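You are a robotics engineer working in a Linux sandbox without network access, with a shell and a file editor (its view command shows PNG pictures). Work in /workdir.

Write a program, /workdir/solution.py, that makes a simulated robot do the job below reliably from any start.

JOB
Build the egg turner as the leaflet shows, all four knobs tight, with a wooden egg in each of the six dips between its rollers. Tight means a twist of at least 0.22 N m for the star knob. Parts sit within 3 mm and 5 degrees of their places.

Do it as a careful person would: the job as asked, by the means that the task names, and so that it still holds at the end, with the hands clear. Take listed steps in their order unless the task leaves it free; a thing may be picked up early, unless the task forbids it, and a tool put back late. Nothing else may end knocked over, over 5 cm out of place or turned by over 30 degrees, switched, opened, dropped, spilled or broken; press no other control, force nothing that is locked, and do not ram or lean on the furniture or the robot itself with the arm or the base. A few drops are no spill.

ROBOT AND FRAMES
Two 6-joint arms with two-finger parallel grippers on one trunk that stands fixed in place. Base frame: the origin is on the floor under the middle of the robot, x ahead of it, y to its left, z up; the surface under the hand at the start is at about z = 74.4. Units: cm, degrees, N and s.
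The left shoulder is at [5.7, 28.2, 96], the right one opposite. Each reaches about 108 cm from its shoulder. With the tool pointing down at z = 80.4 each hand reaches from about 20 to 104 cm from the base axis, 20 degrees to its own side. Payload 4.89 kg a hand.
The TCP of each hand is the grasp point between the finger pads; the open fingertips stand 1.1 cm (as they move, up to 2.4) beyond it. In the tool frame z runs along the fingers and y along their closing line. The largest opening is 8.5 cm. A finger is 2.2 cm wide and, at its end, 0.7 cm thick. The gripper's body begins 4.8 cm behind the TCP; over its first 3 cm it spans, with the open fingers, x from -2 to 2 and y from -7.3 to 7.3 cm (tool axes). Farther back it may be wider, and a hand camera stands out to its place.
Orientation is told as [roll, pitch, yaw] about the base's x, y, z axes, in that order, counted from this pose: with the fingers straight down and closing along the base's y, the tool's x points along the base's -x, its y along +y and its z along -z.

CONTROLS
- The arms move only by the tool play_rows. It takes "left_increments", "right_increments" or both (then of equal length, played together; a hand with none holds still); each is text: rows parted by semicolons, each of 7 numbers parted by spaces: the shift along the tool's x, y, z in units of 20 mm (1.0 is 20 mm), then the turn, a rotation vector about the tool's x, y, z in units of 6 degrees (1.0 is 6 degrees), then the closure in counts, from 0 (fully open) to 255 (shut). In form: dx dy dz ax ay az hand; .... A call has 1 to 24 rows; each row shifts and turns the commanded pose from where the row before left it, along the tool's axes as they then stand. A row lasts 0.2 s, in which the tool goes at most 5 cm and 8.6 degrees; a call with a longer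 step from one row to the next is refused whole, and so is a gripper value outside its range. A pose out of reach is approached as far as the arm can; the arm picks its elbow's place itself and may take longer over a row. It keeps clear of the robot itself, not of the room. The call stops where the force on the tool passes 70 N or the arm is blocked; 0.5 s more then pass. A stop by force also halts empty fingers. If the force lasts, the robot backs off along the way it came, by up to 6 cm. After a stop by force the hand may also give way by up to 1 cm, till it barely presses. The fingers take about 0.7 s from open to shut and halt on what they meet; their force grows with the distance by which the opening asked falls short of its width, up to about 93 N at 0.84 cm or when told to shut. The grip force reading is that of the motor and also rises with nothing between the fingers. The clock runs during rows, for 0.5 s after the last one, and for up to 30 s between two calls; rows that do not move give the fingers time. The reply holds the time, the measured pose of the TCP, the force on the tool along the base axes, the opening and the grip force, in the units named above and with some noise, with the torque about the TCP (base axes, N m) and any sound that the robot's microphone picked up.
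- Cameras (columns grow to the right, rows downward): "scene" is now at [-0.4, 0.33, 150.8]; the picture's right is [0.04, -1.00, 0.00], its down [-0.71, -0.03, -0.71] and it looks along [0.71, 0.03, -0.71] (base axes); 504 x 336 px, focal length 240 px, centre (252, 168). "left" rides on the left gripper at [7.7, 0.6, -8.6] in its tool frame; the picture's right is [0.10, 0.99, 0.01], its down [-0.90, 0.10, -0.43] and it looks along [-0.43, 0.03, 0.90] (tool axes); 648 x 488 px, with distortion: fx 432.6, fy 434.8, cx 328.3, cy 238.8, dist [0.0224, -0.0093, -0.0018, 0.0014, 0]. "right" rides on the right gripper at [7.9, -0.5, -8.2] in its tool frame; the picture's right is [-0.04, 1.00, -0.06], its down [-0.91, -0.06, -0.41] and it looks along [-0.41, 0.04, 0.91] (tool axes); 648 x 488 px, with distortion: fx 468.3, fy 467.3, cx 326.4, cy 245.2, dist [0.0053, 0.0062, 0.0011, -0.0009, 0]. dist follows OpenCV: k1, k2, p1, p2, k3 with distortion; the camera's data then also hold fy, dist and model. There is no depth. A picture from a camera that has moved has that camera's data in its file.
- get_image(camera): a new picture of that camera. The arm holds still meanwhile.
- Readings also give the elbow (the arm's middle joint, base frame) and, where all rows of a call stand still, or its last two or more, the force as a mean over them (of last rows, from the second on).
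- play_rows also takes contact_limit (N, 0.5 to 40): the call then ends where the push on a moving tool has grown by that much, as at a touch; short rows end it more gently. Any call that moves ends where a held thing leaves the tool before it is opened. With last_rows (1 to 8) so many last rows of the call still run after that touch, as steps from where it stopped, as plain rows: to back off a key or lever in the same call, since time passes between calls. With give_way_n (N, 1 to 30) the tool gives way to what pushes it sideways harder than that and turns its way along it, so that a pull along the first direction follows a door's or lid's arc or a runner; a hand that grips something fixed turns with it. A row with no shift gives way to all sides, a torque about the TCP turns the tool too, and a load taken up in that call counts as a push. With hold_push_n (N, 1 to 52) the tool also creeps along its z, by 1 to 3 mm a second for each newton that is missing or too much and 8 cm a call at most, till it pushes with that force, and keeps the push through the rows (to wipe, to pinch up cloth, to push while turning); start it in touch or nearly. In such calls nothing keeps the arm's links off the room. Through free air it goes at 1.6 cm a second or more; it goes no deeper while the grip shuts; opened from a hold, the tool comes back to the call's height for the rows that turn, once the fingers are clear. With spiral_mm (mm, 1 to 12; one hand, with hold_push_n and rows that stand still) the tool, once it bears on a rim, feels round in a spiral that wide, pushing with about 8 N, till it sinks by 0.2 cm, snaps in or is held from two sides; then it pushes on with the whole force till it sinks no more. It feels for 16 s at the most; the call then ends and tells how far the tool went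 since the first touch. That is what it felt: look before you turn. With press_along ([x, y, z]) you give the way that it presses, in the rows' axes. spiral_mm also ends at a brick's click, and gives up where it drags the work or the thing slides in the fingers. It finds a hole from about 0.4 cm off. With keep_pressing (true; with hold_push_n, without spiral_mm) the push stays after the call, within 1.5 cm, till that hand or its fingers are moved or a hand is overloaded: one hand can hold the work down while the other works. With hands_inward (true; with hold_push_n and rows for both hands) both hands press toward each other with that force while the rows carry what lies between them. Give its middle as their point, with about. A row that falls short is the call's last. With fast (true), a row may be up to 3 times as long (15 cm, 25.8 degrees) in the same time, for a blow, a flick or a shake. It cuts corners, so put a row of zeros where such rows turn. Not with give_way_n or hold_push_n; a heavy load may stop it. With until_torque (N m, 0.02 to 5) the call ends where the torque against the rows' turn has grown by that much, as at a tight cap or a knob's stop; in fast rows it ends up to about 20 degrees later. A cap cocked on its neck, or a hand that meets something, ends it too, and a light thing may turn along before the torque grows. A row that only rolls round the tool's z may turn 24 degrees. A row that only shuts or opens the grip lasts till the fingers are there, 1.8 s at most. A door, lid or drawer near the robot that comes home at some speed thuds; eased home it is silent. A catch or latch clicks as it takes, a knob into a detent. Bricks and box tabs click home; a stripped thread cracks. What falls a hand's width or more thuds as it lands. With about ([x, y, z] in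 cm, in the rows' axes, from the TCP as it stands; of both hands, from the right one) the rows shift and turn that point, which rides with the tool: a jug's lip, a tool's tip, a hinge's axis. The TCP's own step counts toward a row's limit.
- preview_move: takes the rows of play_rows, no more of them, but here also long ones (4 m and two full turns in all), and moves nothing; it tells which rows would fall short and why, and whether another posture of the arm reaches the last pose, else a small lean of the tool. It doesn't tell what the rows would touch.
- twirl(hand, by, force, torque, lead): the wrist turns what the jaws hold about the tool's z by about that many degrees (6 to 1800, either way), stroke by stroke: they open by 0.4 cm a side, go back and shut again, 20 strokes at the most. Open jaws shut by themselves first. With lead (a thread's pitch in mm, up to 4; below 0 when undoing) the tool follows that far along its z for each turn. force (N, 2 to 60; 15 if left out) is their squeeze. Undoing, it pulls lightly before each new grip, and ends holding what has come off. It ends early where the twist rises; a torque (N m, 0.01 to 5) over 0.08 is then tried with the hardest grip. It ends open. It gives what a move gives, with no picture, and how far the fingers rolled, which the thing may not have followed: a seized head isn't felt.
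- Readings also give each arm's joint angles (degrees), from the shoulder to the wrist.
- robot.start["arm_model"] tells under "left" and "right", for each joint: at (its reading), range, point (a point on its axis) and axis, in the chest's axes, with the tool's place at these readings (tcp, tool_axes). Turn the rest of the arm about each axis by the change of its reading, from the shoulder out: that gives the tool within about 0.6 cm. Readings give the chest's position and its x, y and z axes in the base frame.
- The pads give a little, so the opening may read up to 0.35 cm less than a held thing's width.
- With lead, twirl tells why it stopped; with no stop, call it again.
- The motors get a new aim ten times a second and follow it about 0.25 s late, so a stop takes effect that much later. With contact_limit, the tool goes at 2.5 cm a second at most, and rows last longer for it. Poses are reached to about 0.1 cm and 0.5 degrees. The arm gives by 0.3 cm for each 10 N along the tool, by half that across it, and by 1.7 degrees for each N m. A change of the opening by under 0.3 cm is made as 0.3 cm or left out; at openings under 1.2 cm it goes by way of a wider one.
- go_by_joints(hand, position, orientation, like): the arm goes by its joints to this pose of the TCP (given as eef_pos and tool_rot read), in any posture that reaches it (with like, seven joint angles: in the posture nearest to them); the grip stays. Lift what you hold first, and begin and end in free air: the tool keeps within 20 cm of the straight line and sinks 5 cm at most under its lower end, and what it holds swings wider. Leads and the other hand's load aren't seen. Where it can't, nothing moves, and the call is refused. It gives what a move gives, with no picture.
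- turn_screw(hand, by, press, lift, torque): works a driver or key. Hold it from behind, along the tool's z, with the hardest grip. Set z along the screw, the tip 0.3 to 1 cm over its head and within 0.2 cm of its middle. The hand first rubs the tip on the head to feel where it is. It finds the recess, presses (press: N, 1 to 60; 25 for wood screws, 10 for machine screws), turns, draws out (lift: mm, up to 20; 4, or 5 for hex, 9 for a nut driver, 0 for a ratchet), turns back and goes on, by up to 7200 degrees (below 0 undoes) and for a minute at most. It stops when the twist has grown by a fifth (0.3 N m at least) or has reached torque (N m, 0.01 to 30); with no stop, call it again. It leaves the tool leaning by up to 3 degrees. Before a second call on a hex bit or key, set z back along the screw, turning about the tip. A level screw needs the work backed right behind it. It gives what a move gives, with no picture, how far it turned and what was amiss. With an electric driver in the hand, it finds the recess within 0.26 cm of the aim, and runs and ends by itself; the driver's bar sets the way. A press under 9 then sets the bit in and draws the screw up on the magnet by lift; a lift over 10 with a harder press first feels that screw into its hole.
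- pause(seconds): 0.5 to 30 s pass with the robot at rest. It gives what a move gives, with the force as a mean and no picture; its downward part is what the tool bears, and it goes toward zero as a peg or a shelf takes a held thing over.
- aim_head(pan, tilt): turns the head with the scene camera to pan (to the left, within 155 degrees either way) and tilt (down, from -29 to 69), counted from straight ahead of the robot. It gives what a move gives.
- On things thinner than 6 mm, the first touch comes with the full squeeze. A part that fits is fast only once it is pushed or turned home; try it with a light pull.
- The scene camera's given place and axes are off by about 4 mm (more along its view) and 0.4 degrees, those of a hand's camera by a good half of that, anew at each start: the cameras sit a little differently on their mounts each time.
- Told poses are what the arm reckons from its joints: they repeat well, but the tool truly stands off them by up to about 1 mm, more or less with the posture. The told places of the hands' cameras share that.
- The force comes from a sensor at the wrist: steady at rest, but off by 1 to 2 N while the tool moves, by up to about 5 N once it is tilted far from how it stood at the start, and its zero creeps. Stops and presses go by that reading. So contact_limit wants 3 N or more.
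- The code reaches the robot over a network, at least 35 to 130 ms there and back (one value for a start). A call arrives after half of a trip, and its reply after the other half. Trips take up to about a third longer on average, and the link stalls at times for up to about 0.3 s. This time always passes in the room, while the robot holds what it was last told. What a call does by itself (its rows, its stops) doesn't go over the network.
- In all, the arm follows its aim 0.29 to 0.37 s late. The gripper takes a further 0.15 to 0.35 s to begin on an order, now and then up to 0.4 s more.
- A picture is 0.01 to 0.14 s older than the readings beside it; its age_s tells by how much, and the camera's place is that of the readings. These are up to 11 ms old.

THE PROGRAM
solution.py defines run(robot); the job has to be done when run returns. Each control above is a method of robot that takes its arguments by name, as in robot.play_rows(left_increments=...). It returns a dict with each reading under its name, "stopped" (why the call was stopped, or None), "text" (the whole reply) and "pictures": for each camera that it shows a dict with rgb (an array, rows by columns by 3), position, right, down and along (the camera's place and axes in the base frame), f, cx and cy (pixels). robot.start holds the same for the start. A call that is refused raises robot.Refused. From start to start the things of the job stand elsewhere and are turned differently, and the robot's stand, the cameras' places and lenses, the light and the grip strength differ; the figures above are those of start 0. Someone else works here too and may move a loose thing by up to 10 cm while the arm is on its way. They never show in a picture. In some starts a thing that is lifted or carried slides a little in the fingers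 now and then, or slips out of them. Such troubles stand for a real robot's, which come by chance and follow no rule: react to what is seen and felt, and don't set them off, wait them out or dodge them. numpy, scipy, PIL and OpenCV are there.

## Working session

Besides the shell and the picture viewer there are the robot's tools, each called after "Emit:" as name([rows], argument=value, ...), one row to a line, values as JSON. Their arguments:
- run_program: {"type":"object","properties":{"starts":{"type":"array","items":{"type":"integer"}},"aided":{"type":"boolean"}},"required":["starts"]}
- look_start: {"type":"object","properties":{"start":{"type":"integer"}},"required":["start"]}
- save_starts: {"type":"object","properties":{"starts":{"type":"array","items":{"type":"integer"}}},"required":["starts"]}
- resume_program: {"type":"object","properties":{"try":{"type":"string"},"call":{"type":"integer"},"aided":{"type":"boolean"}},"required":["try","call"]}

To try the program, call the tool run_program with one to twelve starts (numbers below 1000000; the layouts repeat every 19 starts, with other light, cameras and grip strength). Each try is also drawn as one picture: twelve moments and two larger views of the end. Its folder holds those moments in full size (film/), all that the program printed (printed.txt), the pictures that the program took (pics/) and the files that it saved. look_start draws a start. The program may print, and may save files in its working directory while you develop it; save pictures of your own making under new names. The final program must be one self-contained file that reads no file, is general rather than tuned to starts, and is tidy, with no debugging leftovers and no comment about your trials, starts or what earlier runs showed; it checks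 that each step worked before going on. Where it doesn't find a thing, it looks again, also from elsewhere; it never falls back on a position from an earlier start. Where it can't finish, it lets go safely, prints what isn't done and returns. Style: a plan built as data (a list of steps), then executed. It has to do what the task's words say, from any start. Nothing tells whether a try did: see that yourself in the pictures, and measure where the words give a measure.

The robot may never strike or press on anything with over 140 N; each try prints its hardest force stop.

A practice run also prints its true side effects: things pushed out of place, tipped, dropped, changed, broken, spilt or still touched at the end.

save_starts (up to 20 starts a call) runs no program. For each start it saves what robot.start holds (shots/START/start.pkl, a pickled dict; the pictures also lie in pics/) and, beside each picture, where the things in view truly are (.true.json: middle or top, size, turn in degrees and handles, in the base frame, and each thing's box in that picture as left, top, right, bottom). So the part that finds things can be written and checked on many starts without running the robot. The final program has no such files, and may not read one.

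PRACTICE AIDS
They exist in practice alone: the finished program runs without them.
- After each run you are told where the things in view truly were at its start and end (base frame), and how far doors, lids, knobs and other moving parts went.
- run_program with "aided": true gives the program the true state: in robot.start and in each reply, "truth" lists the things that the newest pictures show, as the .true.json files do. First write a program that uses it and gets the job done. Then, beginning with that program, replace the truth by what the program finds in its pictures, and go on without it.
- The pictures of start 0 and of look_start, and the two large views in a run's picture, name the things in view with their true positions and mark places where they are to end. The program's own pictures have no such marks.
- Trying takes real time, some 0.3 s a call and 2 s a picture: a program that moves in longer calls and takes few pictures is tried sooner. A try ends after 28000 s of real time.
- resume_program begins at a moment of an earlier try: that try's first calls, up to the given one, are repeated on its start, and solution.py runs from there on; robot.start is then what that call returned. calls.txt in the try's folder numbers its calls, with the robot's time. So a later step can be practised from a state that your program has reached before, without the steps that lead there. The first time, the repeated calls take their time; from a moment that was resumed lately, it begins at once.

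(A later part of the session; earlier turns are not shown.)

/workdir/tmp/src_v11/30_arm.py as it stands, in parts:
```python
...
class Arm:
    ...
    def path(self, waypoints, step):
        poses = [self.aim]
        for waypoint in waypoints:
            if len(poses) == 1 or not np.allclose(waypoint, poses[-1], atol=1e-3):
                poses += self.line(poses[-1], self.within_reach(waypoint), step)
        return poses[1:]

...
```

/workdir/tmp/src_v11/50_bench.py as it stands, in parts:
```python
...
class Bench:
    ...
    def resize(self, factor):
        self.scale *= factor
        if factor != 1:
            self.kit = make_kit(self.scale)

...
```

Emit:
run_program(starts=[230,231,234,235,237,238,240,241,243,244,245,246], aided=false)

```text
start 230: the program ran to its end; ended at 2911 s after 1880 calls; force stops 0; side effects: none; picture: runs/046_start230/film.png
truly, at the start (base frame, cm): turner base board middle [86.2, 7.9, 77.9], turned 97.0 degrees; notched rail middle [78.5, 57.3, 75.9], turned -2.0 degrees; blue keeper strip middle [86.7, 42.5, 74.6], turned 7.0 degrees; notched rail middle [77.8, 47.0, 75.9], turned 9.0 degrees; blue keeper strip middle [76.5, 34.7, 74.6], turned 5.0 degrees; red push bar middle [84.0, 29.3, 75.7], turned 8.0 degrees; beech roller middle [89.9, -17.9, 76.9], turned -74.0 degrees; beech roller middle [91.7, -24.4, 76.9], turned -75.0 degrees; beech roller middle [93.5, -30.8, 76.9], turned -74.0 degrees; beech roller middle [95.3, -37.3, 76.9], turned -74.0 degrees; white wooden egg middle [68.5, -18.2, 76.0], turned -77.0 degrees; white wooden egg middle [67.9, 15.9, 76.6], turned -100.0 degrees; white wooden egg middle [67.4, 9.3, 76.6], turned -74.0 degrees; white wooden egg middle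 [67.4, 2.9, 76.6], turned 91.0 degrees; white wooden egg middle [67.5, -3.6, 76.6], turned 91.0 degrees; white wooden egg middle [67.6, -10.1, 76.6], turned -66.0 degrees
truly, at the end (base frame, cm): turner base board middle [85.1, 8.2, 77.9], turned 99.0 degrees; notched rail middle [95.1, 9.7, 77.8], turned -81.0 degrees; blue keeper strip middle [95.2, 9.8, 80.2], turned -81.0 degrees; notched rail middle [78.0, 7.2, 77.8], turned -81.0 degrees; blue keeper strip middle [78.0, 7.0, 80.2], turned -81.0 degrees; red push bar middle [75.4, 6.7, 82.2], turned -81.0 degrees; beech roller middle [83.8, 18.0, 78.9], turned 98.0 degrees; beech roller middle [84.8, 11.5, 78.9], turned 98.0 degrees; beech roller middle [85.9, 5.1, 78.9], turned 98.0 degrees; beech roller middle [86.8, -1.4, 78.9], turned 98.0 degrees; white wooden egg middle [88.8, 15.4, 80.7], turned 97.0 degrees; white wooden egg middle [81.6, 14.3, 80.8], turned 97.0 degrees; white wooden egg middle [90.7, 2.5, 80.7], turned 99.0 degrees; white wooden egg middle [89.8, 9.0, 80.7], turned 95.0 degrees; white wooden egg middle [83.7, 1.4, 80.7], turned 100.0 degrees; white wooden egg middle [82.7, 7.9, 80.8], turned 98.0 degrees
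Setback: the strip slipped out of the fingers.
The egg turner is built and loaded.

start 231: the program ran to its end; ended at 3073 s after 1966 calls; force stops 0; side effects: none; picture: runs/046_start231/film.png
truly, at the start (base frame, cm): turner base board middle [85.2, 6.9, 77.6], turned 97.0 degrees; notched rail middle [90.6, 48.6, 75.5], turned 174.0 degrees; blue keeper strip middle [84.1, 40.4, 74.2], turned 6.0 degrees; notched rail middle [83.8, 58.9, 75.5], turned 179.0 degrees; blue keeper strip middle [80.1, 35.8, 74.2], turned 7.0 degrees; red push bar middle [85.0, 27.3, 75.3], turned 5.0 degrees; beech roller middle [89.1, -17.9, 76.6], turned -102.0 degrees; beech roller middle [87.7, -24.7, 76.6], turned -102.0 degrees; beech roller middle [86.3, -31.4, 76.6], turned -102.0 degrees; beech roller middle [84.9, -38.2, 76.6], turned -102.0 degrees; white wooden egg middle [65.5, 26.2, 76.3], turned -64.0 degrees; white wooden egg middle [65.8, 19.4, 76.3], turned 86.0 degrees; white wooden egg middle [66.1, 12.7, 76.3], turned -96.0 degrees; white wooden egg middle [66.3, 6.1, 76.3], turned 107.0 degrees; white wooden egg middle [66.6, -0.6, 76.3], turned -84.0 degrees; white wooden egg middle [66.2, -7.4, 76.3], turned 112.0 degrees
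truly, at the end (base frame, cm): turner base board middle [84.8, 6.9, 77.6], turned 98.0 degrees; notched rail middle [77.3, 5.9, 77.5], turned 98.0 degrees; blue keeper strip middle [95.1, 8.4, 80.0], turned -82.0 degrees; notched rail middle [95.2, 8.4, 77.5], turned 98.0 degrees; blue keeper strip middle [77.3, 6.0, 80.0], turned -82.0 degrees; red push bar middle [74.7, 5.5, 82.1], turned 98.0 degrees; beech roller middle [86.4, -3.1, 78.6], turned 98.0 degrees; beech roller middle [85.4, 3.7, 78.6], turned 98.0 degrees; beech roller middle [84.5, 10.3, 78.6], turned 98.0 degrees; beech roller middle [83.6, 17.0, 78.6], turned 98.0 degrees; white wooden egg middle [82.1, 6.6, 80.6], turned 96.0 degrees; white wooden egg middle [83.2, -0.1, 80.5], turned 98.0 degrees; white wooden egg middle [89.6, 7.7, 80.6], turned 97.0 degrees; white wooden egg middle [88.7, 14.3, 80.6], turned 100.0 degrees; white wooden egg middle [81.3, 13.3, 80.6], turned 100.0 degrees; white wooden egg middle [90.4, 1.0, 80.5], turned 97.0 degrees
The egg turner is built and loaded.

start 234: the program ran to its end; ended at 2408 s after 1419 calls; force stops 0; side effects: none; picture: runs/046_start234/film.png
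truly, at the start (base frame, cm): turner base board middle [86.2, 2.7, 77.7], turned -93.0 degrees; notched rail middle [79.7, 51.0, 75.7], turned -150.0 degrees; blue keeper strip middle [74.6, 33.9, 74.4], turned 9.0 degrees; notched rail middle [78.5, 38.3, 75.7], turned 8.0 degrees; blue keeper strip middle [77.1, 28.0, 74.4], turned 0.0 degrees; red push bar middle [86.2, 23.8, 75.5], turned 2.0 degrees; beech roller middle [87.2, -25.5, 76.7], turned -58.0 degrees; beech roller middle [90.8, -31.2, 76.7], turned -58.0 degrees; beech roller middle [94.3, -36.9, 76.7], turned -58.0 degrees; beech roller middle [97.9, -42.6, 76.7], turned -58.0 degrees; white wooden egg middle [68.9, 19.1, 76.5], turned 113.0 degrees; white wooden egg middle [68.3, 12.6, 76.5], turned -119.0 degrees; white wooden egg middle [67.6, 6.2, 76.5], turned -96.0 degrees; white wooden egg middle [66.9, -0.3, 76.5], turned 84.0 degrees; white wooden egg middle [66.3, -6.8, 76.5], turned 90.0 degrees; white wooden egg middle [65.6, -13.3, 76.5], turned 84.0 degrees
truly, at the end (base frame, cm): turner base board middle [84.3, 3.0, 77.7], turned -93.0 degrees; notched rail middle [91.5, 2.6, 77.6], turned 87.0 degrees; blue keeper strip middle [74.1, 3.4, 80.1], turned -93.0 degrees; notched rail middle [74.1, 3.5, 77.6], turned -93.0 degrees; blue keeper strip middle [91.6, 2.7, 80.1], turned -93.0 degrees; red push bar middle [94.2, 2.5, 82.1], turned 87.0 degrees; beech roller middle [84.7, 12.8, 78.8], turned -93.0 degrees; beech roller middle [84.3, 6.3, 78.8], turned -93.0 degrees; beech roller middle [84.1, -0.3, 78.8], turned -93.0 degrees; beech roller middle [83.7, -6.8, 78.8], turned -93.0 degrees; white wooden egg middle [87.1, 9.4, 80.6], turned -92.0 degrees; white wooden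 egg middle [86.9, 2.9, 80.6], turned -94.0 degrees; white wooden egg middle [86.6, -3.7, 80.6], turned -91.0 degrees; white wooden egg middle [79.7, 3.3, 80.7], turned -92.0 degrees; white wooden egg middle [79.4, -3.3, 80.6], turned -92.0 degrees; white wooden egg middle [80.0, 9.8, 80.7], turned -91.0 degrees
The egg turner is built and loaded.

start 235: the program ran to its end; ended at 2462 s after 1511 calls; force stops 0; side effects: none; picture: runs/046_start235/film.png
truly, at the start (base frame, cm): turner base board middle [84.5, 3.0, 76.9], turned 87.0 degrees; notched rail middle [88.4, 52.5, 75.1], turned -39.0 degrees; blue keeper strip middle [77.0, 34.7, 73.9], turned 7.0 degrees; notched rail middle [79.2, 41.9, 75.1], turned -2.0 degrees; blue keeper strip middle [79.4, 28.3, 73.9], turned 6.0 degrees; red push bar middle [87.3, 24.0, 74.9], turned -2.0 degrees; beech roller middle [80.1, -20.3, 76.0], turned -84.0 degrees; beech roller middle [80.8, -26.3, 76.0], turned -84.0 degrees; beech roller middle [81.4, -32.4, 76.0], turned -84.0 degrees; beech roller middle [82.0, -38.4, 76.0], turned -84.0 degrees; white wooden egg middle [64.7, 20.1, 75.8], turned -92.0 degrees; white wooden egg middle [65.3, 14.2, 75.8], turned -101.0 degrees; white wooden egg middle [66.0, 8.3, 75.8], turned -77.0 degrees; white wooden egg middle [66.6, 2.5, 75.8], turned -61.0 degrees; white wooden egg middle [67.3, -3.4, 75.8], turned 109.0 degrees; white wooden egg middle [67.9, -9.2, 75.8], turned 96.0 degrees
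truly, at the end (base frame, cm): turner base board middle [83.8, 3.2, 76.9], turned 87.0 degrees; notched rail middle [93.1, 2.8, 76.8], turned -93.0 degrees; blue keeper strip middle [77.3, 3.5, 79.0], turned -93.0 degrees; notched rail middle [77.1, 3.4, 76.8], turned -93.0 degrees; blue keeper strip middle [93.0, 2.8, 79.0], turned 88.0 degrees; red push bar middle [74.9, 3.6, 80.8], turned -93.0 degrees; beech roller middle [83.6, -5.7, 77.8], turned 88.0 degrees; beech roller middle [83.8, 0.2, 77.8], turned 88.0 degrees; beech roller middle [84.4, 12.1, 77.8], turned 88.0 degrees; beech roller middle [84.1, 6.2, 77.8], turned 88.0 degrees; white wooden egg middle [81.5, 3.3, 79.5], turned 87.0 degrees; white wooden egg middle [81.3, -2.7, 79.5], turned 90.0 degrees; white wooden egg middle [87.9, 3.0, 79.5], turned 87.0 degrees; white wooden egg middle [81.8, 9.2, 79.6], turned 87.0 degrees; white wooden egg middle [87.7, -2.9, 79.5], turned 87.0 degrees; white wooden egg middle [88.3, 8.9, 79.5], turned 85.0 degrees
The egg turner is built and loaded.

start 237: the program ran to its end; ended at 2524 s after 1481 calls; force stops 0; side effects: none; picture: runs/046_start237/film.png
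truly, at the start (base frame, cm): turner base board middle [88.1, 13.0, 77.1], turned -88.0 degrees; notched rail middle [85.0, 33.4, 75.2], turned -175.0 degrees; blue keeper strip middle [79.0, 41.9, 73.9], turned 6.0 degrees; notched rail middle [76.7, 48.0, 75.2], turned -2.0 degrees; blue keeper strip middle [73.0, 37.4, 73.9], turned 6.0 degrees; red push bar middle [86.1, 60.1, 75.0], turned 154.0 degrees; beech roller middle [85.2, -11.7, 76.1], turned -76.0 degrees; beech roller middle [86.7, -18.0, 76.1], turned -78.0 degrees; beech roller middle [88.2, -24.2, 76.1], turned -76.0 degrees; beech roller middle [89.8, -30.4, 76.1], turned -76.0 degrees; white wooden egg middle [66.3, 26.6, 75.9], turned -54.0 degrees; white wooden egg middle [67.2, 20.4, 75.9], turned 98.0 degrees; white wooden egg middle [68.1, 14.2, 75.9], turned -66.0 degrees; white wooden egg middle [69.0, 8.0, 75.9], turned 126.0 degrees; white wooden egg middle [69.9, 2.0, 75.9], turned 70.0 degrees; white wooden egg middle [70.8, -4.2, 75.9], turned 113.0 degrees
truly, at the end (base frame, cm): turner base board middle [85.9, 13.0, 77.1], turned -87.0 degrees; notched rail middle [76.1, 12.6, 77.0], turned 92.0 degrees; blue keeper strip middle [76.2, 12.6, 79.3], turned -87.0 degrees; notched rail middle [92.9, 13.3, 77.0], turned -87.0 degrees; blue keeper strip middle [92.9, 13.4, 79.3], turned -87.0 degrees; red push bar middle [95.3, 13.4, 81.3], turned 93.0 degrees; beech roller middle [85.2, 22.4, 78.1], turned -88.0 degrees; beech roller middle [85.5, 16.1, 78.1], turned -88.0 degrees; beech roller middle [86.0, 3.6, 78.1], turned -88.0 degrees; beech roller middle [85.7, 9.9, 78.1], turned -87.0 degrees; white wooden egg middle [87.9, 19.4, 79.9], turned -88.0 degrees; white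 wooden egg middle [88.2, 13.1, 79.9], turned -87.0 degrees; white wooden egg middle [81.4, 12.9, 79.9], turned -87.0 degrees; white wooden egg middle [81.7, 6.6, 79.8], turned -87.0 degrees; white wooden egg middle [88.4, 6.9, 79.8], turned -87.0 degrees; white wooden egg middle [81.1, 19.1, 79.9], turned -89.0 degrees
Setback: the rail is no longer where it was.
The egg turner is built and loaded.

start 238: the program ran to its end; ended at 2266 s after 1384 calls; force stops 0; side effects: none; picture: runs/046_start238/film.png
truly, at the start (base frame, cm): turner base board middle [90.3, 5.1, 77.4], turned -88.0 degrees; notched rail middle [98.2, 48.3, 75.7], turned -4.0 degrees; blue keeper strip middle [83.5, 38.1, 74.5], turned 1.0 degrees; notched rail middle [87.7, 24.3, 75.7], turned 0.0 degrees; blue keeper strip middle [86.0, 31.7, 74.5], turned -6.0 degrees; red push bar middle [94.4, 43.7, 75.5], turned -2.0 degrees; beech roller middle [86.0, -15.8, 76.6], turned -82.0 degrees; beech roller middle [86.8, -21.7, 76.6], turned -82.0 degrees; beech roller middle [87.6, -27.6, 76.6], turned -82.0 degrees; beech roller middle [88.4, -33.5, 76.6], turned -82.0 degrees; white wooden egg middle [65.6, -25.0, 75.8], turned -5.0 degrees; white wooden egg middle [69.5, 13.8, 76.3], turned -55.0 degrees; white wooden egg middle [70.0, 8.0, 76.3], turned 66.0 degrees; white wooden egg middle [70.5, 2.2, 76.3], turned 117.0 degrees; white wooden egg middle [71.0, -3.5, 76.3], turned 95.0 degrees; white wooden egg middle [71.5, -9.3, 76.3], turned -97.0 degrees
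truly, at the end (base frame, cm): turner base board middle [86.1, 5.1, 77.4], turned -89.0 degrees; notched rail middle [92.4, 5.3, 77.3], turned -89.0 degrees; blue keeper strip middle [77.1, 4.9, 79.5], turned -89.0 degrees; notched rail middle [77.0, 4.9, 77.3], turned -89.0 degrees; blue keeper strip middle [92.4, 5.2, 79.5], turned -89.0 degrees; red push bar middle [94.8, 5.3, 81.3], turned -89.0 degrees; beech roller middle [86.0, -3.6, 78.3], turned -89.0 degrees; beech roller middle [85.9, 2.3, 78.3], turned -88.0 degrees; beech roller middle [85.8, 8.0, 78.3], turned -89.0 degrees; beech roller middle [85.6, 13.8, 78.3], turned -89.0 degrees; white wooden egg middle [88.0, 10.9, 80.0], turned -90.0 degrees; white wooden egg middle [88.2, 5.2, 80.0], turned -88.0 degrees; white wooden egg middle [81.7, 10.8, 80.0], turned -89.0 degrees; white wooden egg middle [81.9, 5.0, 80.0], turned -88.0 degrees; white wooden egg middle [82.0, -0.8, 79.9], turned -88.0 degrees; white wooden egg middle [88.4, -0.6, 79.9], turned -87.0 degrees
Setback: the knob is no longer where it was.
The egg turner is built and loaded.

start 240: the program ran to its end; ended at 2442 s after 1491 calls; force stops 0; side effects: none; picture: runs/046_start240/film.png
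truly, at the start (base frame, cm): turner base board middle [92.4, 1.3, 76.7], turned -88.0 degrees; notched rail middle [84.6, 49.7, 74.8], turned 177.0 degrees; blue keeper strip middle [89.8, 33.7, 73.6], turned 5.0 degrees; notched rail middle [85.1, 41.4, 74.8], turned 11.0 degrees; blue keeper strip middle [91.3, 28.6, 73.6], turned 3.0 degrees; red push bar middle [92.1, 20.5, 74.7], turned 9.0 degrees; beech roller middle [90.4, -25.1, 75.8], turned -105.0 degrees; beech roller middle [88.8, -31.1, 75.8], turned -105.0 degrees; beech roller middle [87.3, -37.0, 75.8], turned -105.0 degrees; beech roller middle [85.7, -42.9, 75.8], turned -105.0 degrees; white wooden egg middle [72.6, 16.7, 75.5], turned 100.0 degrees; white wooden egg middle [72.2, 10.8, 75.5], turned -105.0 degrees; white wooden egg middle [71.7, 4.8, 75.5], turned 77.0 degrees; white wooden egg middle [71.3, -1.1, 75.5], turned 86.0 degrees; white wooden egg middle [70.9, -7.0, 75.5], turned 78.0 degrees; white wooden egg middle [70.5, -12.9, 75.5], turned 85.0 degrees
truly, at the end (base frame, cm): turner base board middle [88.5, 1.6, 76.7], turned -89.0 degrees; notched rail middle [95.1, 1.8, 76.6], turned 91.0 degrees; blue keeper strip middle [79.2, 1.5, 78.8], turned -89.0 degrees; notched rail middle [79.2, 1.5, 76.6], turned -89.0 degrees; blue keeper strip middle [95.2, 1.9, 78.8], turned -89.0 degrees; red push bar middle [97.5, 1.9, 80.6], turned 91.0 degrees; beech roller middle [88.5, -7.3, 77.6], turned -89.0 degrees; beech roller middle [88.4, -1.3, 77.6], turned -89.0 degrees; beech roller middle [88.3, 4.6, 77.6], turned -89.0 degrees; beech roller middle [88.0, 10.6, 77.6], turned -89.0 degrees; white wooden egg middle [90.8, 1.7, 79.4], turned -87.0 degrees; white wooden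 egg middle [90.6, 7.7, 79.2], turned -89.0 degrees; white wooden egg middle [84.4, -4.4, 79.3], turned -89.0 degrees; white wooden egg middle [84.3, 1.6, 79.4], turned -89.0 degrees; white wooden egg middle [90.8, -4.3, 79.2], turned -88.0 degrees; white wooden egg middle [84.1, 7.5, 79.2], turned -91.0 degrees
Setback: no roller was found that can be taken.
The egg turner is built and loaded.

start 241: the program ran to its end; ended at 2487 s after 1410 calls; force stops 0; side effects: none; picture: runs/046_start241/film.png
truly, at the start (base frame, cm): turner base board middle [89.3, 5.1, 77.3], turned -93.0 degrees; notched rail middle [88.7, 23.4, 75.6], turned 176.0 degrees; blue keeper strip middle [85.0, 35.1, 74.4], turned 0.0 degrees; notched rail middle [86.0, 39.6, 75.6], turned 2.0 degrees; blue keeper strip middle [87.6, 29.2, 74.4], turned -9.0 degrees; red push bar middle [106.5, 44.9, 75.4], turned 3.0 degrees; beech roller middle [91.2, -19.2, 75.9], turned -87.0 degrees; beech roller middle [91.4, -29.7, 76.5], turned -88.0 degrees; beech roller middle [91.7, -35.7, 76.5], turned -88.0 degrees; beech roller middle [91.9, -41.7, 76.5], turned -88.0 degrees; white wooden egg middle [70.9, 26.3, 75.7], turned 18.0 degrees; white wooden egg middle [67.9, 13.2, 76.2], turned -58.0 degrees; white wooden egg middle [68.2, 7.2, 76.2], turned 124.0 degrees; white wooden egg middle [68.7, 1.4, 76.2], turned 94.0 degrees; white wooden egg middle [69.2, -4.4, 76.2], turned -64.0 degrees; white wooden egg middle [69.6, -10.3, 76.2], turned -98.0 degrees
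truly, at the end (base frame, cm): turner base board middle [85.3, 5.1, 77.3], turned -94.0 degrees; notched rail middle [91.8, 4.7, 77.2], turned 86.0 degrees; blue keeper strip middle [91.8, 4.7, 79.5], turned -94.0 degrees; notched rail middle [76.2, 5.8, 77.2], turned -94.0 degrees; blue keeper strip middle [76.2, 5.6, 79.5], turned -94.0 degrees; red push bar middle [94.2, 4.6, 81.3], turned -94.0 degrees; beech roller middle [84.6, -3.7, 78.3], turned -94.0 degrees; beech roller middle [85.0, 2.2, 78.3], turned -94.0 degrees; beech roller middle [85.4, 8.1, 78.3], turned -94.0 degrees; beech roller middle [85.8, 14.0, 78.3], turned -94.0 degrees; white wooden egg middle [88.0, 10.9, 80.0], turned -93.0 degrees; white wooden egg middle [81.2, 5.4, 79.9], turned -94.0 degrees; white wooden egg middle [80.8, -0.5, 79.9], turned -93.0 degrees; white wooden egg middle [87.6, 5.0, 80.0], turned -93.0 degrees; white wooden egg middle [87.3, -0.9, 80.0], turned -95.0 degrees; white wooden egg middle [81.6, 11.3, 80.0], turned -93.0 degrees
The egg turner is built and loaded.

start 243: the program ran to its end; ended at 2620 s after 1622 calls; force stops 0; side effects: none; picture: runs/046_start243/film.png
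truly, at the start (base frame, cm): turner base board middle [94.1, 5.0, 77.4], turned -85.0 degrees; notched rail middle [93.2, 48.2, 75.6], turned -16.0 degrees; blue keeper strip middle [79.4, 41.6, 74.3], turned -13.0 degrees; notched rail middle [82.9, 58.3, 75.6], turned 175.0 degrees; blue keeper strip middle [89.5, 33.2, 74.3], turned -9.0 degrees; red push bar middle [90.5, 24.5, 75.4], turned 1.0 degrees; beech roller middle [93.6, -20.3, 76.5], turned -86.0 degrees; beech roller middle [94.0, -26.4, 76.5], turned -86.0 degrees; beech roller middle [94.4, -32.6, 76.5], turned -86.0 degrees; beech roller middle [94.7, -38.7, 76.5], turned -86.0 degrees; white wooden egg middle [70.7, 24.2, 76.3], turned 120.0 degrees; white wooden egg middle [72.0, 18.4, 76.3], turned 96.0 degrees; white wooden egg middle [73.2, 12.5, 76.3], turned 82.0 degrees; white wooden egg middle [74.5, 6.7, 76.3], turned 102.0 degrees; white wooden egg middle [75.8, 0.9, 76.3], turned 82.0 degrees; white wooden egg middle [71.9, -27.0, 75.7], turned -30.0 degrees
truly, at the end (base frame, cm): turner base board middle [91.2, 5.2, 77.4], turned -86.0 degrees; notched rail middle [97.8, 5.7, 77.3], turned -86.0 degrees; blue keeper strip middle [97.8, 5.8, 79.5], turned -85.0 degrees; notched rail middle [81.9, 4.4, 77.3], turned 95.0 degrees; blue keeper strip middle [81.8, 4.5, 79.5], turned -85.0 degrees; red push bar middle [100.3, 6.0, 81.4], turned 94.0 degrees; beech roller middle [91.7, -3.8, 78.3], turned -86.0 degrees; beech roller middle [91.2, 2.1, 78.3], turned -85.0 degrees; beech roller middle [90.6, 8.1, 78.3], turned -85.0 degrees; beech roller middle [90.3, 14.1, 78.3], turned -86.0 degrees; white wooden egg middle [93.4, 5.3, 80.1], turned -86.0 degrees; white wooden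 egg middle [86.3, 10.8, 80.0], turned -87.0 degrees; white wooden egg middle [87.3, -1.2, 80.0], turned -86.0 degrees; white wooden egg middle [86.8, 4.8, 80.0], turned -87.0 degrees; white wooden egg middle [93.8, -0.6, 80.0], turned -86.0 degrees; white wooden egg middle [92.9, 11.3, 80.0], turned -87.0 degrees
The egg turner is built and loaded.

start 244: the program ran to its end; ended at 2596 s after 1500 calls; force stops 0; side effects: none; picture: runs/046_start244/film.png
truly, at the start (base frame, cm): turner base board middle [84.5, 5.2, 76.8], turned -93.0 degrees; notched rail middle [88.4, 50.6, 74.9], turned -175.0 degrees; blue keeper strip middle [78.2, 37.4, 73.6], turned 12.0 degrees; notched rail middle [83.2, 44.8, 74.9], turned 1.0 degrees; blue keeper strip middle [79.1, 33.1, 73.6], turned 13.0 degrees; red push bar middle [85.5, 24.7, 74.7], turned 0.0 degrees; beech roller middle [90.9, -19.2, 75.8], turned -92.0 degrees; beech roller middle [90.7, -25.6, 75.8], turned -92.0 degrees; beech roller middle [90.5, -32.0, 75.8], turned -92.0 degrees; beech roller middle [90.4, -38.3, 75.8], turned -92.0 degrees; white wooden egg middle [65.8, 17.8, 75.6], turned -82.0 degrees; white wooden egg middle [66.5, 12.0, 75.6], turned 86.0 degrees; white wooden egg middle [66.6, 5.5, 75.6], turned 94.0 degrees; white wooden egg middle [67.0, -0.6, 75.6], turned 94.0 degrees; white wooden egg middle [67.4, -6.8, 75.6], turned 94.0 degrees; white wooden egg middle [67.8, -12.9, 75.6], turned -63.0 degrees
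truly, at the end (base frame, cm): turner base board middle [84.2, 5.4, 76.8], turned -95.0 degrees; notched rail middle [74.6, 6.3, 76.7], turned 85.0 degrees; blue keeper strip middle [74.6, 6.2, 79.0], turned 85.0 degrees; notched rail middle [91.1, 4.8, 76.7], turned -95.0 degrees; blue keeper strip middle [91.1, 4.9, 79.0], turned -95.0 degrees; red push bar middle [93.5, 4.7, 80.9], turned 85.0 degrees; beech roller middle [83.2, -3.8, 77.7], turned -95.0 degrees; beech roller middle [83.7, 2.3, 77.7], turned -95.0 degrees; beech roller middle [84.2, 8.6, 77.7], turned -95.0 degrees; beech roller middle [84.8, 14.7, 77.7], turned -95.0 degrees; white wooden egg middle [79.7, 5.8, 79.5], turned -95.0 degrees; white wooden egg middle [79.3, -0.4, 79.5], turned -94.0 degrees; white wooden egg middle [80.3, 12.0, 79.5], turned -94.0 degrees; white wooden egg middle [86.5, 5.2, 79.5], turned -94.0 degrees; white wooden egg middle [85.9, -0.9, 79.5], turned -93.0 degrees; white wooden egg middle [87.1, 11.4, 79.5], turned -95.0 degrees
Setback: the roller slipped out of the fingers.
The egg turner is built and loaded.

start 245: the program ran to its end; ended at 2368 s after 1348 calls; force stops 0; side effects: none; picture: runs/046_start245/film.png
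truly, at the start (base frame, cm): turner base board middle [84.9, 4.7, 78.3], turned -94.0 degrees; notched rail middle [85.5, 45.8, 76.3], turned 177.0 degrees; blue keeper strip middle [77.6, 42.1, 75.0], turned -5.0 degrees; notched rail middle [91.4, 55.4, 76.3], turned -158.0 degrees; blue keeper strip middle [76.3, 33.1, 75.0], turned -2.0 degrees; red push bar middle [83.1, 26.9, 76.1], turned 3.0 degrees; beech roller middle [82.9, -18.1, 77.3], turned -85.0 degrees; beech roller middle [83.4, -24.8, 77.3], turned -85.0 degrees; beech roller middle [84.0, -31.4, 77.3], turned -85.0 degrees; beech roller middle [84.5, -38.0, 77.3], turned -85.0 degrees; white wooden egg middle [63.0, -17.8, 76.4], turned -148.0 degrees; white wooden egg middle [64.5, 15.7, 77.1], turned -70.0 degrees; white wooden egg middle [64.8, 9.2, 77.1], turned 112.0 degrees; white wooden egg middle [65.2, 2.8, 77.1], turned 93.0 degrees; white wooden egg middle [65.5, -3.7, 77.1], turned -112.0 degrees; white wooden egg middle [65.9, -10.1, 77.1], turned -99.0 degrees
truly, at the end (base frame, cm): turner base board middle [83.2, 4.8, 78.3], turned -94.0 degrees; notched rail middle [90.4, 4.2, 78.2], turned 86.0 degrees; blue keeper strip middle [90.4, 4.3, 80.6], turned -94.0 degrees; notched rail middle [73.1, 5.5, 78.2], turned 86.0 degrees; blue keeper strip middle [73.2, 5.6, 80.6], turned -94.0 degrees; red push bar middle [92.9, 4.1, 82.6], turned 86.0 degrees; beech roller middle [82.7, 1.6, 79.3], turned -94.0 degrees; beech roller middle [83.7, 14.5, 79.3], turned -94.0 degrees; beech roller middle [83.3, 8.0, 79.3], turned -94.0 degrees; beech roller middle [82.2, -4.8, 79.3], turned -94.0 degrees; white wooden egg middle [86.1, 11.1, 81.2], turned -94.0 degrees; white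 wooden egg middle [78.6, 5.2, 81.2], turned -93.0 degrees; white wooden egg middle [78.0, -1.2, 81.1], turned -95.0 degrees; white wooden egg middle [79.1, 11.6, 81.2], turned -95.0 degrees; white wooden egg middle [85.7, 4.7, 81.2], turned -92.0 degrees; white wooden egg middle [85.1, -1.8, 81.2], turned -93.0 degrees
The egg turner is built and loaded.

start 246: the program ran to its end; ended at 2567 s after 1514 calls; force stops 0; side effects: none; picture: runs/046_start246/film.png
truly, at the start (base frame, cm): turner base board middle [88.9, 4.9, 76.9], turned -85.0 degrees; notched rail middle [80.1, 39.1, 75.1], turned -169.0 degrees; blue keeper strip middle [84.4, 34.2, 73.9], turned 2.0 degrees; notched rail middle [85.9, 23.8, 75.1], turned 180.0 degrees; blue keeper strip middle [81.4, 28.6, 73.9], turned 6.0 degrees; red push bar middle [83.4, 53.3, 74.9], turned -177.0 degrees; beech roller middle [91.6, -22.1, 76.0], turned -95.0 degrees; beech roller middle [91.1, -28.0, 76.0], turned -95.0 degrees; beech roller middle [90.6, -33.9, 76.0], turned -95.0 degrees; beech roller middle [90.1, -39.8, 76.0], turned -95.0 degrees; white wooden egg middle [71.4, 15.5, 75.8], turned 86.0 degrees; white wooden egg middle [71.0, 9.8, 75.8], turned 86.0 degrees; white wooden egg middle [70.6, 4.0, 75.8], turned 109.0 degrees; white wooden egg middle [70.2, -1.7, 75.8], turned -75.0 degrees; white wooden egg middle [69.8, -7.4, 75.8], turned -95.0 degrees; white wooden egg middle [69.4, -13.1, 75.8], turned -80.0 degrees
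truly, at the end (base frame, cm): turner base board middle [87.2, 4.9, 76.9], turned -85.0 degrees; notched rail middle [93.5, 5.3, 76.8], turned 95.0 degrees; blue keeper strip middle [78.3, 4.2, 78.9], turned -85.0 degrees; notched rail middle [78.2, 4.2, 76.8], turned 95.0 degrees; blue keeper strip middle [93.6, 5.5, 78.9], turned -85.0 degrees; red push bar middle [95.8, 5.6, 80.7], turned 95.0 degrees; beech roller middle [87.7, -3.8, 77.8], turned -85.0 degrees; beech roller middle [87.2, 2.0, 77.8], turned -86.0 degrees; beech roller middle [86.8, 7.7, 77.8], turned -86.0 degrees; beech roller middle [86.2, 13.5, 77.8], turned -86.0 degrees; white wooden egg middle [88.8, 10.8, 79.4], turned -88.0 degrees; white wooden egg middle [83.0, 4.6, 79.4], turned -89.0 degrees; white wooden egg middle [83.5, -1.1, 79.3], turned -85.0 degrees; white wooden egg middle [82.5, 10.3, 79.4], turned -90.0 degrees; white wooden egg middle [89.7, -0.7, 79.4], turned -84.0 degrees; white wooden egg middle [89.3, 5.1, 79.4], turned -87.0 degrees
The egg turner is built and loaded.
```

```bash
cd /workdir && cat tq.sh; ls runs/046_start230 runs/046_start230/film; cat runs/046_start230/printed.txt; head -c 1500 runs/046_start230/calls.txt
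```

```text
#!/bin/bash
for d in /workdir/runs/$1*; do echo "== $(basename $d)"; awk '/ stroke /{printf "%s %s %s: ",$1,$4,$5; on=1} /   torque/{printf "%s ", $4} / tight /{printf "| h=%s w=%s ",$4,$5; done=1} / board .*</{if(done){print $(NF-6),$(NF-5),$NF; done=0}}' $d/printed.txt | sed 's/0\././g' | cut -c1-230; done
runs/046_start230:
calls.txt
film
film.png
pics
printed.txt
solution.py

runs/046_start230/film:
00_0s.png
01_51s.png
02_160s.png
03_256s.png
04_488s.png
05_747s.png
06_1024s.png
07_1261s.png
08_1719s.png
09_2113s.png
10_2741s.png
11_2911s.png
Setback: the strip slipped out of the fingers.
The egg turner is built and loaded.
1 2.6 s play_rows
2 4.6 s play_rows
3 5.7 s pause
4 5.7 s get_image
5 7.2 s play_rows
6 8.2 s pause
7 8.3 s get_image
8 10.2 s play_rows
9 11.2 s pause
10 11.2 s get_image
11 13.8 s play_rows
12 14.8 s pause
13 14.9 s get_image
14 18.6 s play_rows
15 21.1 s play_rows
16 22.1 s pause
17 22.2 s get_image
18 23.7 s play_rows
19 24.7 s pause
20 24.8 s get_image
21 26.6 s play_rows
22 27.7 s pause
23 27.7 s get_image
24 29.4 s play_rows
25 30.4 s pause
26 30.5 s get_image
27 37.1 s play_rows
28 41.2 s play_rows
29 43.5 s play_rows
30 47.0 s play_rows
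31 48.0 s pause
32 48.0 s get_image
33 50.7 s play_rows
34 51.8 s pause
35 51.8 s get_image
36 54.9 s play_rows
37 56.0 s pause
38 56.0 s get_image
39 59.3 s play_rows
40 64.0 s play_rows
41 69.0 s play_rows
42 71.2 s play_rows
43 74.9 s play_rows
44 75.9 s pause
45 76.0 s get_image
46 78.7 s play_rows
47 79.7 s pause
48 79.8 s get_image
49 82.8 s play_rows
50 83.9 s pause
51 83.9 s get_image
52 114.6 s play_rows
53 117.5 s play_rows
54 118.5 s pause
55 118.6 s get_image
56 120.5 s play_rows
57 121.5 s pause
58 121.5 s get_image
59 122.5 s play_rows
60 123.5 s pause
61 126.0 s play_rows
62 127.2 s play_rows
63 128.1 s play_rows
64 129.1 s pause
65 130.6 s play_rows
66 135.1 s play_rows
67 136.1 s pause
68 136.2 s get_image
69 137.2 s pause
70 137.3 s get_image
71 139.4 s play_rows
72 140.5 s pause
73 140.5 s get_image
74 141.4 s play_rows
75 142.4 s pause
76 147.9 s play_rows
77 150.8 s play_rows
78 152.3 s play_rows
79 153.5 s play_r
```

View /workdir/runs/046_start246/film.png

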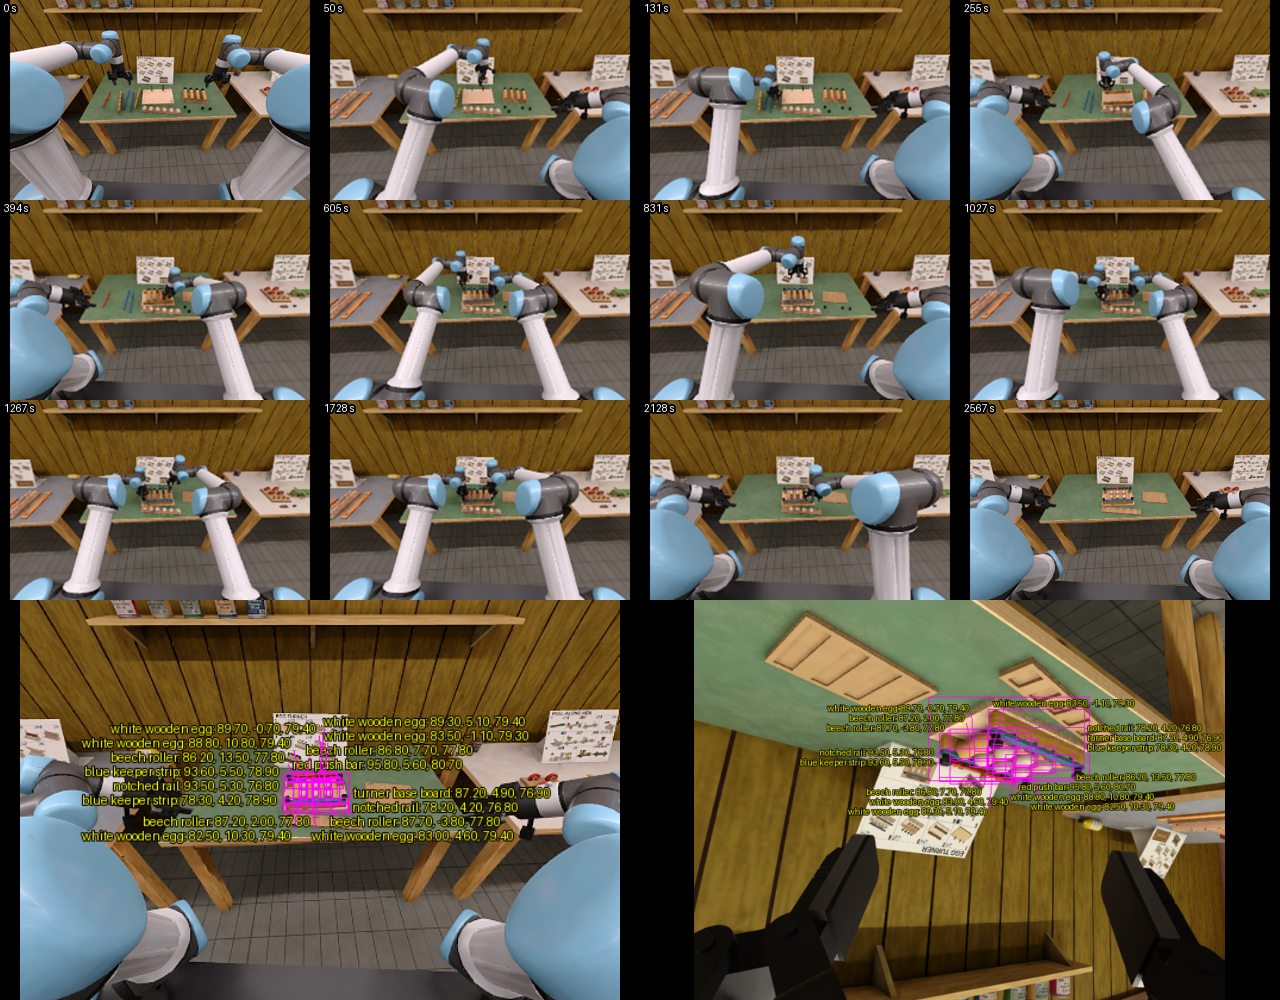

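```bash
cd /workdir && ls runs/046_start230/pics | tail -8; ls runs/046_start230/pics | wc -l; grep -n -E "^(PLAIN_ROW|POST_ROW|ROLLER_ROW|BAR_ROW|NOTCHES|STUD_X|BOARD_TOP|AXLE_HEIGHT|BELLY|RAIL_TOP|STRIP_TOP)|PLAIN_ROW, POST_ROW" solution.py; cat show.py
```

```text
873_right.json
873_right.png
888_right.json
888_right.png
895_right.json
895_right.png
897_left.json
897_left.png
390
698:BOARD_TOP, RAIL_TOP, STRIP_TOP, STUD_TOP, POST_TOP = 1.8, 5.4, 6.5, 7.3, 7.45
699:STUD_X, PLAIN_ROW, POST_ROW, BAR_ROW = 13.5, -9.7, 6.9, 9.4
700:NOTCHES = (-9.3, -3.1, 3.1, 9.3)
701:AXLE_HEIGHT, ROLLER_ROW, WAIST, WHEEL = 4.7, -1.4, 3.5, 10.8
702:BELLY = -0.26  # where an egg is widest, counted from its middle toward its point
708:    for x, y in itertools.product((-STUD_X, STUD_X), (PLAIN_ROW, POST_ROW)):
1889:ROWS = (PLAIN_ROW, POST_ROW)
#!/usr/bin/env python3
"""show.py run n,n,n [columns] [size] [p]"""
exec(open('/workdir/tmp/dev.py').read())
a=sys.argv; ns=list(map(int,a[2].split(','))); c=int(a[3]) if len(a)>3 else 3; k=float(a[4]) if len(a)>4 else .8
ims=[plain(load(a[1],n),k) if len(a)>5 else overlay(a[1],n,k) for n in ns]
grid(ims,min(c,len(ns)))
```

```bash
cd /workdir && cat > tmp/end46.py <<'EOF'
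import numpy as np
# board; rail, strip, rail, strip; bar; 4 rollers; 6 eggs  (x y z yaw)
D={230:"85.1 8.2 77.9 99;95.1 9.7 77.8 -81;95.2 9.8 80.2 -81;78.0 7.2 77.8 -81;78.0 7.0 80.2 -81;75.4 6.7 82.2 -81;83.8 18.0 78.9 98;84.8 11.5 78.9 98;85.9 5.1 78.9 98;86.8 -1.4 78.9 98;88.8 15.4 80.7 97;81.6 14.3 80.8 97;90.7 2.5 80.7 99;89.8 9.0 80.7 95;83.7 1.4 80.7 100;82.7 7.9 80.8 98",
231:"84.8 6.9 77.6 98;77.3 5.9 77.5 98;95.1 8.4 80.0 -82;95.2 8.4 77.5 98;77.3 6.0 80.0 -82;74.7 5.5 82.1 98;86.4 -3.1 78.6 98;85.4 3.7 78.6 98;84.5 10.3 78.6 98;83.6 17.0 78.6 98;82.1 6.6 80.6 96;83.2 -0.1 80.5 98;89.6 7.7 80.6 97;88.7 14.3 80.6 100;81.3 13.3 80.6 100;90.4 1.0 80.5 97",
234:"84.3 3.0 77.7 -93;91.5 2.6 77.6 87;74.1 3.4 80.1 -93;74.1 3.5 77.6 -93;91.6 2.7 80.1 -93;94.2 2.5 82.1 87;84.7 12.8 78.8 -93;84.3 6.3 78.8 -93;84.1 -0.3 78.8 -93;83.7 -6.8 78.8 -93;87.1 9.4 80.6 -92;86.9 2.9 80.6 -94;86.6 -3.7 80.6 -91;79.7 3.3 80.7 -92;79.4 -3.3 80.6 -92;80.0 9.8 80.7 -91",
235:"83.8 3.2 76.9 87;93.1 2.8 76.8 -93;77.3 3.5 79.0 -93;77.1 3.4 76.8 -93;93.0 2.8 79.0 88;74.9 3.6 80.8 -93;83.6 -5.7 77.8 88;83.8 0.2 77.8 88;84.4 12.1 77.8 88;84.1 6.2 77.8 88;81.5 3.3 79.5 87;81.3 -2.7 79.5 90;87.9 3.0 79.5 87;81.8 9.2 79.6 87;87.7 -2.9 79.5 87;88.3 8.9 79.5 85",
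237:"85.9 13.0 77.1 -87;76.1 12.6 77.0 92;76.2 12.6 79.3 -87;92.9 13.3 77.0 -87;92.9 13.4 79.3 -87;95.3 13.4 81.3 93;85.2 22.4 78.1 -88;85.5 16.1 78.1 -88;86.0 3.6 78.1 -88;85.7 9.9 78.1 -87;87.9 19.4 79.9 -88;88.2 13.1 79.9 -87;81.4 12.9 79.9 -87;81.7 6.6 79.8 -87;88.4 6.9 79.8 -87;81.1 19.1 79.9 -89",
238:"86.1 5.1 77.4 -89;92.4 5.3 77.3 -89;77.1 4.9 79.5 -89;77.0 4.9 77.3 -89;92.4 5.2 79.5 -89;94.8 5.3 81.3 -89;86.0 -3.6 78.3 -89;85.9 2.3 78.3 -88;85.8 8.0 78.3 -89;85.6 13.8 78.3 -89;88.0 10.9 80.0 -90;88.2 5.2 80.0 -88;81.7 10.8 80.0 -89;81.9 5.0 80.0 -88;82.0 -0.8 79.9 -88;88.4 -0.6 79.9 -87",
240:"88.5 1.6 76.7 -89;95.1 1.8 76.6 91;79.2 1.5 78.8 -89;79.2 1.5 76.6 -89;95.2 1.9 78.8 -89;97.5 1.9 80.6 91;88.5 -7.3 77.6 -89;88.4 -1.3 77.6 -89;88.3 4.6 77.6 -89;88.0 10.6 77.6 -89;90.8 1.7 79.4 -87;90.6 7.7 79.2 -89;84.4 -4.4 79.3 -89;84.3 1.6 79.4 -89;90.8 -4.3 79.2 -88;84.1 7.5 79.2 -91",
241:"85.3 5.1 77.3 -94;91.8 4.7 77.2 86;91.8 4.7 79.5 -94;76.2 5.8 77.2 -94;76.2 5.6 79.5 -94;94.2 4.6 81.3 -94;84.6 -3.7 78.3 -94;85.0 2.2 78.3 -94;85.4 8.1 78.3 -94;85.8 14.0 78.3 -94;88.0 10.9 80.0 -93;81.2 5.4 79.9 -94;80.8 -0.5 79.9 -93;87.6 5.0 80.0 -93;87.3 -0.9 80.0 -95;81.6 11.3 80.0 -93",
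243:"91.2 5.2 77.4 -86;97.8 5.7 77.3 -86;97.8 5.8 79.5 -85;81.9 4.4 77.3 95;81.8 4.5 79.5 -85;100.3 6.0 81.4 94;91.7 -3.8 78.3 -86;91.2 2.1 78.3 -85;90.6 8.1 78.3 -85;90.3 14.1 78.3 -86;93.4 5.3 80.1 -86;86.3 10.8 80.0 -87;87.3 -1.2 80.0 -86;86.8 4.8 80.0 -87;93.8 -0.6 80.0 -86;92.9 11.3 80.0 -87",
244:"84.2 5.4 76.8 -95;74.6 6.3 76.7 85;74.6 6.2 79.0 85;91.1 4.8 76.7 -95;91.1 4.9 79.0 -95;93.5 4.7 80.9 85;83.2 -3.8 77.7 -95;83.7 2.3 77.7 -95;84.2 8.6 77.7 -95;84.8 14.7 77.7 -95;79.7 5.8 79.5 -95;79.3 -0.4 79.5 -94;80.3 12.0 79.5 -94;86.5 5.2 79.5 -94;85.9 -0.9 79.5 -93;87.1 11.4 79.5 -95",
245:"83.2 4.8 78.3 -94;90.4 4.2 78.2 86;90.4 4.3 80.6 -94;73.1 5.5 78.2 86;73.2 5.6 80.6 -94;92.9 4.1 82.6 86;82.7 1.6 79.3 -94;83.7 14.5 79.3 -94;83.3 8.0 79.3 -94;82.2 -4.8 79.3 -94;86.1 11.1 81.2 -94;78.6 5.2 81.2 -93;78.0 -1.2 81.1 -95;79.1 11.6 81.2 -95;85.7 4.7 81.2 -92;85.1 -1.8 81.2 -93",
246:"87.2 4.9 76.9 -85;93.5 5.3 76.8 95;78.3 4.2 78.9 -85;78.2 4.2 76.8 95;93.6 5.5 78.9 -85;95.8 5.6 80.7 95;87.7 -3.8 77.8 -85;87.2 2.0 77.8 -86;86.8 7.7 77.8 -86;86.2 13.5 77.8 -86;88.8 10.8 79.4 -88;83.0 4.6 79.4 -89;83.5 -1.1 79.3 -85;82.5 10.3 79.4 -90;89.7 -0.7 79.4 -84;89.3 5.1 79.4 -87"}
for s,t in D.items():
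    A=np.array([[float(v) for v in r.split()] for r in t.split(';')])
    b=A[0]; P=A[1:]
    best=None
    for dy in np.arange(-.5,.51,.05):
        a=np.radians(b[3]+dy); R=np.array([[np.cos(a),np.sin(a)],[-np.sin(a),np.cos(a)]])
        q=(P[:,:2]-b[:2])@R.T
        k=(np.ptp(q[:4,1])/16.6+np.ptp(q[5:9,0])/18.6)/2
        T=[]
        for i,p in enumerate(q):
            c=[(0,-9.7),(0,6.9)] if i<4 else [(0,9.4)] if i==4 else [(x,0) for x in(-9.3,-3.1,3.1,9.3)] if i<9 else [(x,-1.4+y) for x in(-6.2,0,6.2) for y in(-3.5,3.5)]
            c=np.array(c)*k; T.append(c[np.argmin(np.linalg.norm(c-p,axis=1))])
        e=q-np.array(T); 
        c=(e[:4]**2).sum()+(e[5:9,0]**2).sum()
        if best is None or c<best[0]: best=(c,k,e,dy)
    c,k,e,dy=best
    yaw=(P[:,3]-b[3]-dy+90)%180-90
    f=lambda v:' '.join(f'{x:+.2f}' for x in v)
    print(s,f'k={k:.3f} rails/strips max {np.linalg.norm(e[:4],axis=1).max():.2f} bar {f(e[4])} roller axial {f(e[5:9,1])} egg along {f(e[9:,1])} egg yaw',np.round(yaw[9:]).astype(int),'egg dz',np.round(P[9:,2]-P[5,2],1))
EOF
python3 tmp/end46.py
cat > tmp/last46.py <<'EOF'
import glob,re,os,sys
from PIL import Image, ImageDraw
ims=[]
for d in sorted(glob.glob('/workdir/runs/046_*')):
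    fs=sorted(glob.glob(d+'/pics/*.png'),key=lambda f:int(os.path.basename(f).split('_')[0]))
    im=Image.open(fs[-int(sys.argv[1])]).convert('RGB').resize((486,366)); ImageDraw.Draw(im).text((5,5),d[-3:]+' '+os.path.basename(fs[-int(sys.argv[1])]),fill=(255,255,0)); ims.append(im)
W=Image.new('RGB',(486*4,366*3))
for i,im in enumerate(ims): W.paste(im,(486*(i%4),366*(i//4)))
W.save('/workdir/tmp/a.png')
EOF
python3 tmp/last46.py 1
```

```text
230 k=1.053 rails/strips max 0.14 bar +0.00 -0.08 roller axial -0.21 -0.21 -0.32 -0.21 egg along +0.40 +0.32 +0.50 +0.39 +0.21 +0.21 egg yaw [-2 -2  0 -4  1 -1] egg dz [1.8 1.9 1.8 1.8 1.8 1.9]
231 k=1.090 rails/strips max 0.18 bar +0.00 -0.05 roller axial -0.21 -0.15 -0.17 -0.20 egg along +0.43 +0.26 +0.48 +0.46 +0.30 +0.60 egg yaw [-2  0 -1  2  2 -1] egg dz [2.  1.9 2.  2.  2.  1.9]
234 k=1.055 rails/strips max 0.10 bar +0.05 -0.01 roller axial -0.04 -0.15 -0.05 -0.15 egg along +0.29 +0.39 +0.39 +0.56 +0.56 +0.57 egg yaw [ 1 -1  2  1  1  2] egg dz [1.8 1.8 1.8 1.9 1.8 1.9]
235 k=0.961 rails/strips max 0.13 bar +0.01 -0.13 roller axial -0.19 -0.13 -0.21 -0.17 egg along +0.28 +0.22 +0.61 +0.24 +0.55 +0.46 egg yaw [ 0  2  0  0  0 -2] egg dz [1.7 1.7 1.7 1.8 1.7 1.7]
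237 k=1.012 rails/strips max 0.11 bar +0.01 -0.11 roller axial -0.29 -0.26 -0.31 -0.34 egg along +0.15 +0.18 +0.46 +0.49 +0.11 +0.43 egg yaw [ 0  0  0  0  0 -2] egg dz [1.8 1.8 1.8 1.7 1.7 1.8]
238 k=0.932 rails/strips max 0.14 bar -0.00 -0.06 roller axial -0.30 -0.26 -0.23 -0.30 egg along +0.07 +0.14 +0.30 +0.36 +0.33 +0.21 egg yaw [-1  1  0  1  1  2] egg dz [1.7 1.7 1.7 1.7 1.6 1.6]
240 k=0.963 rails/strips max 0.18 bar -0.13 -0.05 roller axial -0.17 -0.16 -0.14 -0.33 egg along +0.28 +0.19 +0.51 +0.52 +0.16 +0.43 egg yaw [ 2  0  0  0  1 -2] egg dz [1.8 1.6 1.7 1.8 1.6 1.6]
241 k=0.948 rails/strips max 0.13 bar -0.08 +0.00 roller axial -0.13 -0.11 -0.09 -0.08 egg along +0.33 +0.53 +0.52 +0.31 +0.39 +0.55 egg yaw [ 1  0  1  1 -1  1] egg dz [1.7 1.6 1.6 1.7 1.7 1.7]
243 k=0.966 rails/strips max 0.09 bar -0.08 +0.05 roller axial -0.21 -0.24 -0.37 -0.20 egg along +0.17 +0.29 +0.34 +0.32 +0.11 +0.14 egg yaw [ 0 -2  0 -2  0 -2] egg dz [1.8 1.7 1.7 1.7 1.7 1.7]
244 k=0.998 rails/strips max 0.10 bar -0.10 -0.06 roller axial -0.21 -0.23 -0.27 -0.20 egg along +0.37 +0.50 +0.44 +0.21 +0.14 +0.28 egg yaw [0 1 1 1 2 0] egg dz [1.8 1.8 1.8 1.8 1.8 1.8]
245 k=1.043 rails/strips max 0.10 bar -0.03 -0.08 roller axial -0.26 -0.23 -0.14 -0.28 egg along +0.23 +0.49 +0.37 +0.51 +0.31 +0.20 egg yaw [ 0  1 -1 -1  2  1] egg dz [1.9 1.9 1.8 1.9 1.9 1.9]
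246 k=0.932 rails/strips max 0.15 bar -0.02 -0.14 roller axial -0.18 -0.23 -0.18 -0.32 egg along +0.10 +0.36 +0.41 +0.31 +0.10 +0.15 egg yaw [-2 -4  0 -4  2 -2] egg dz [1.6 1.6 1.5 1.6 1.6 1.6]
```

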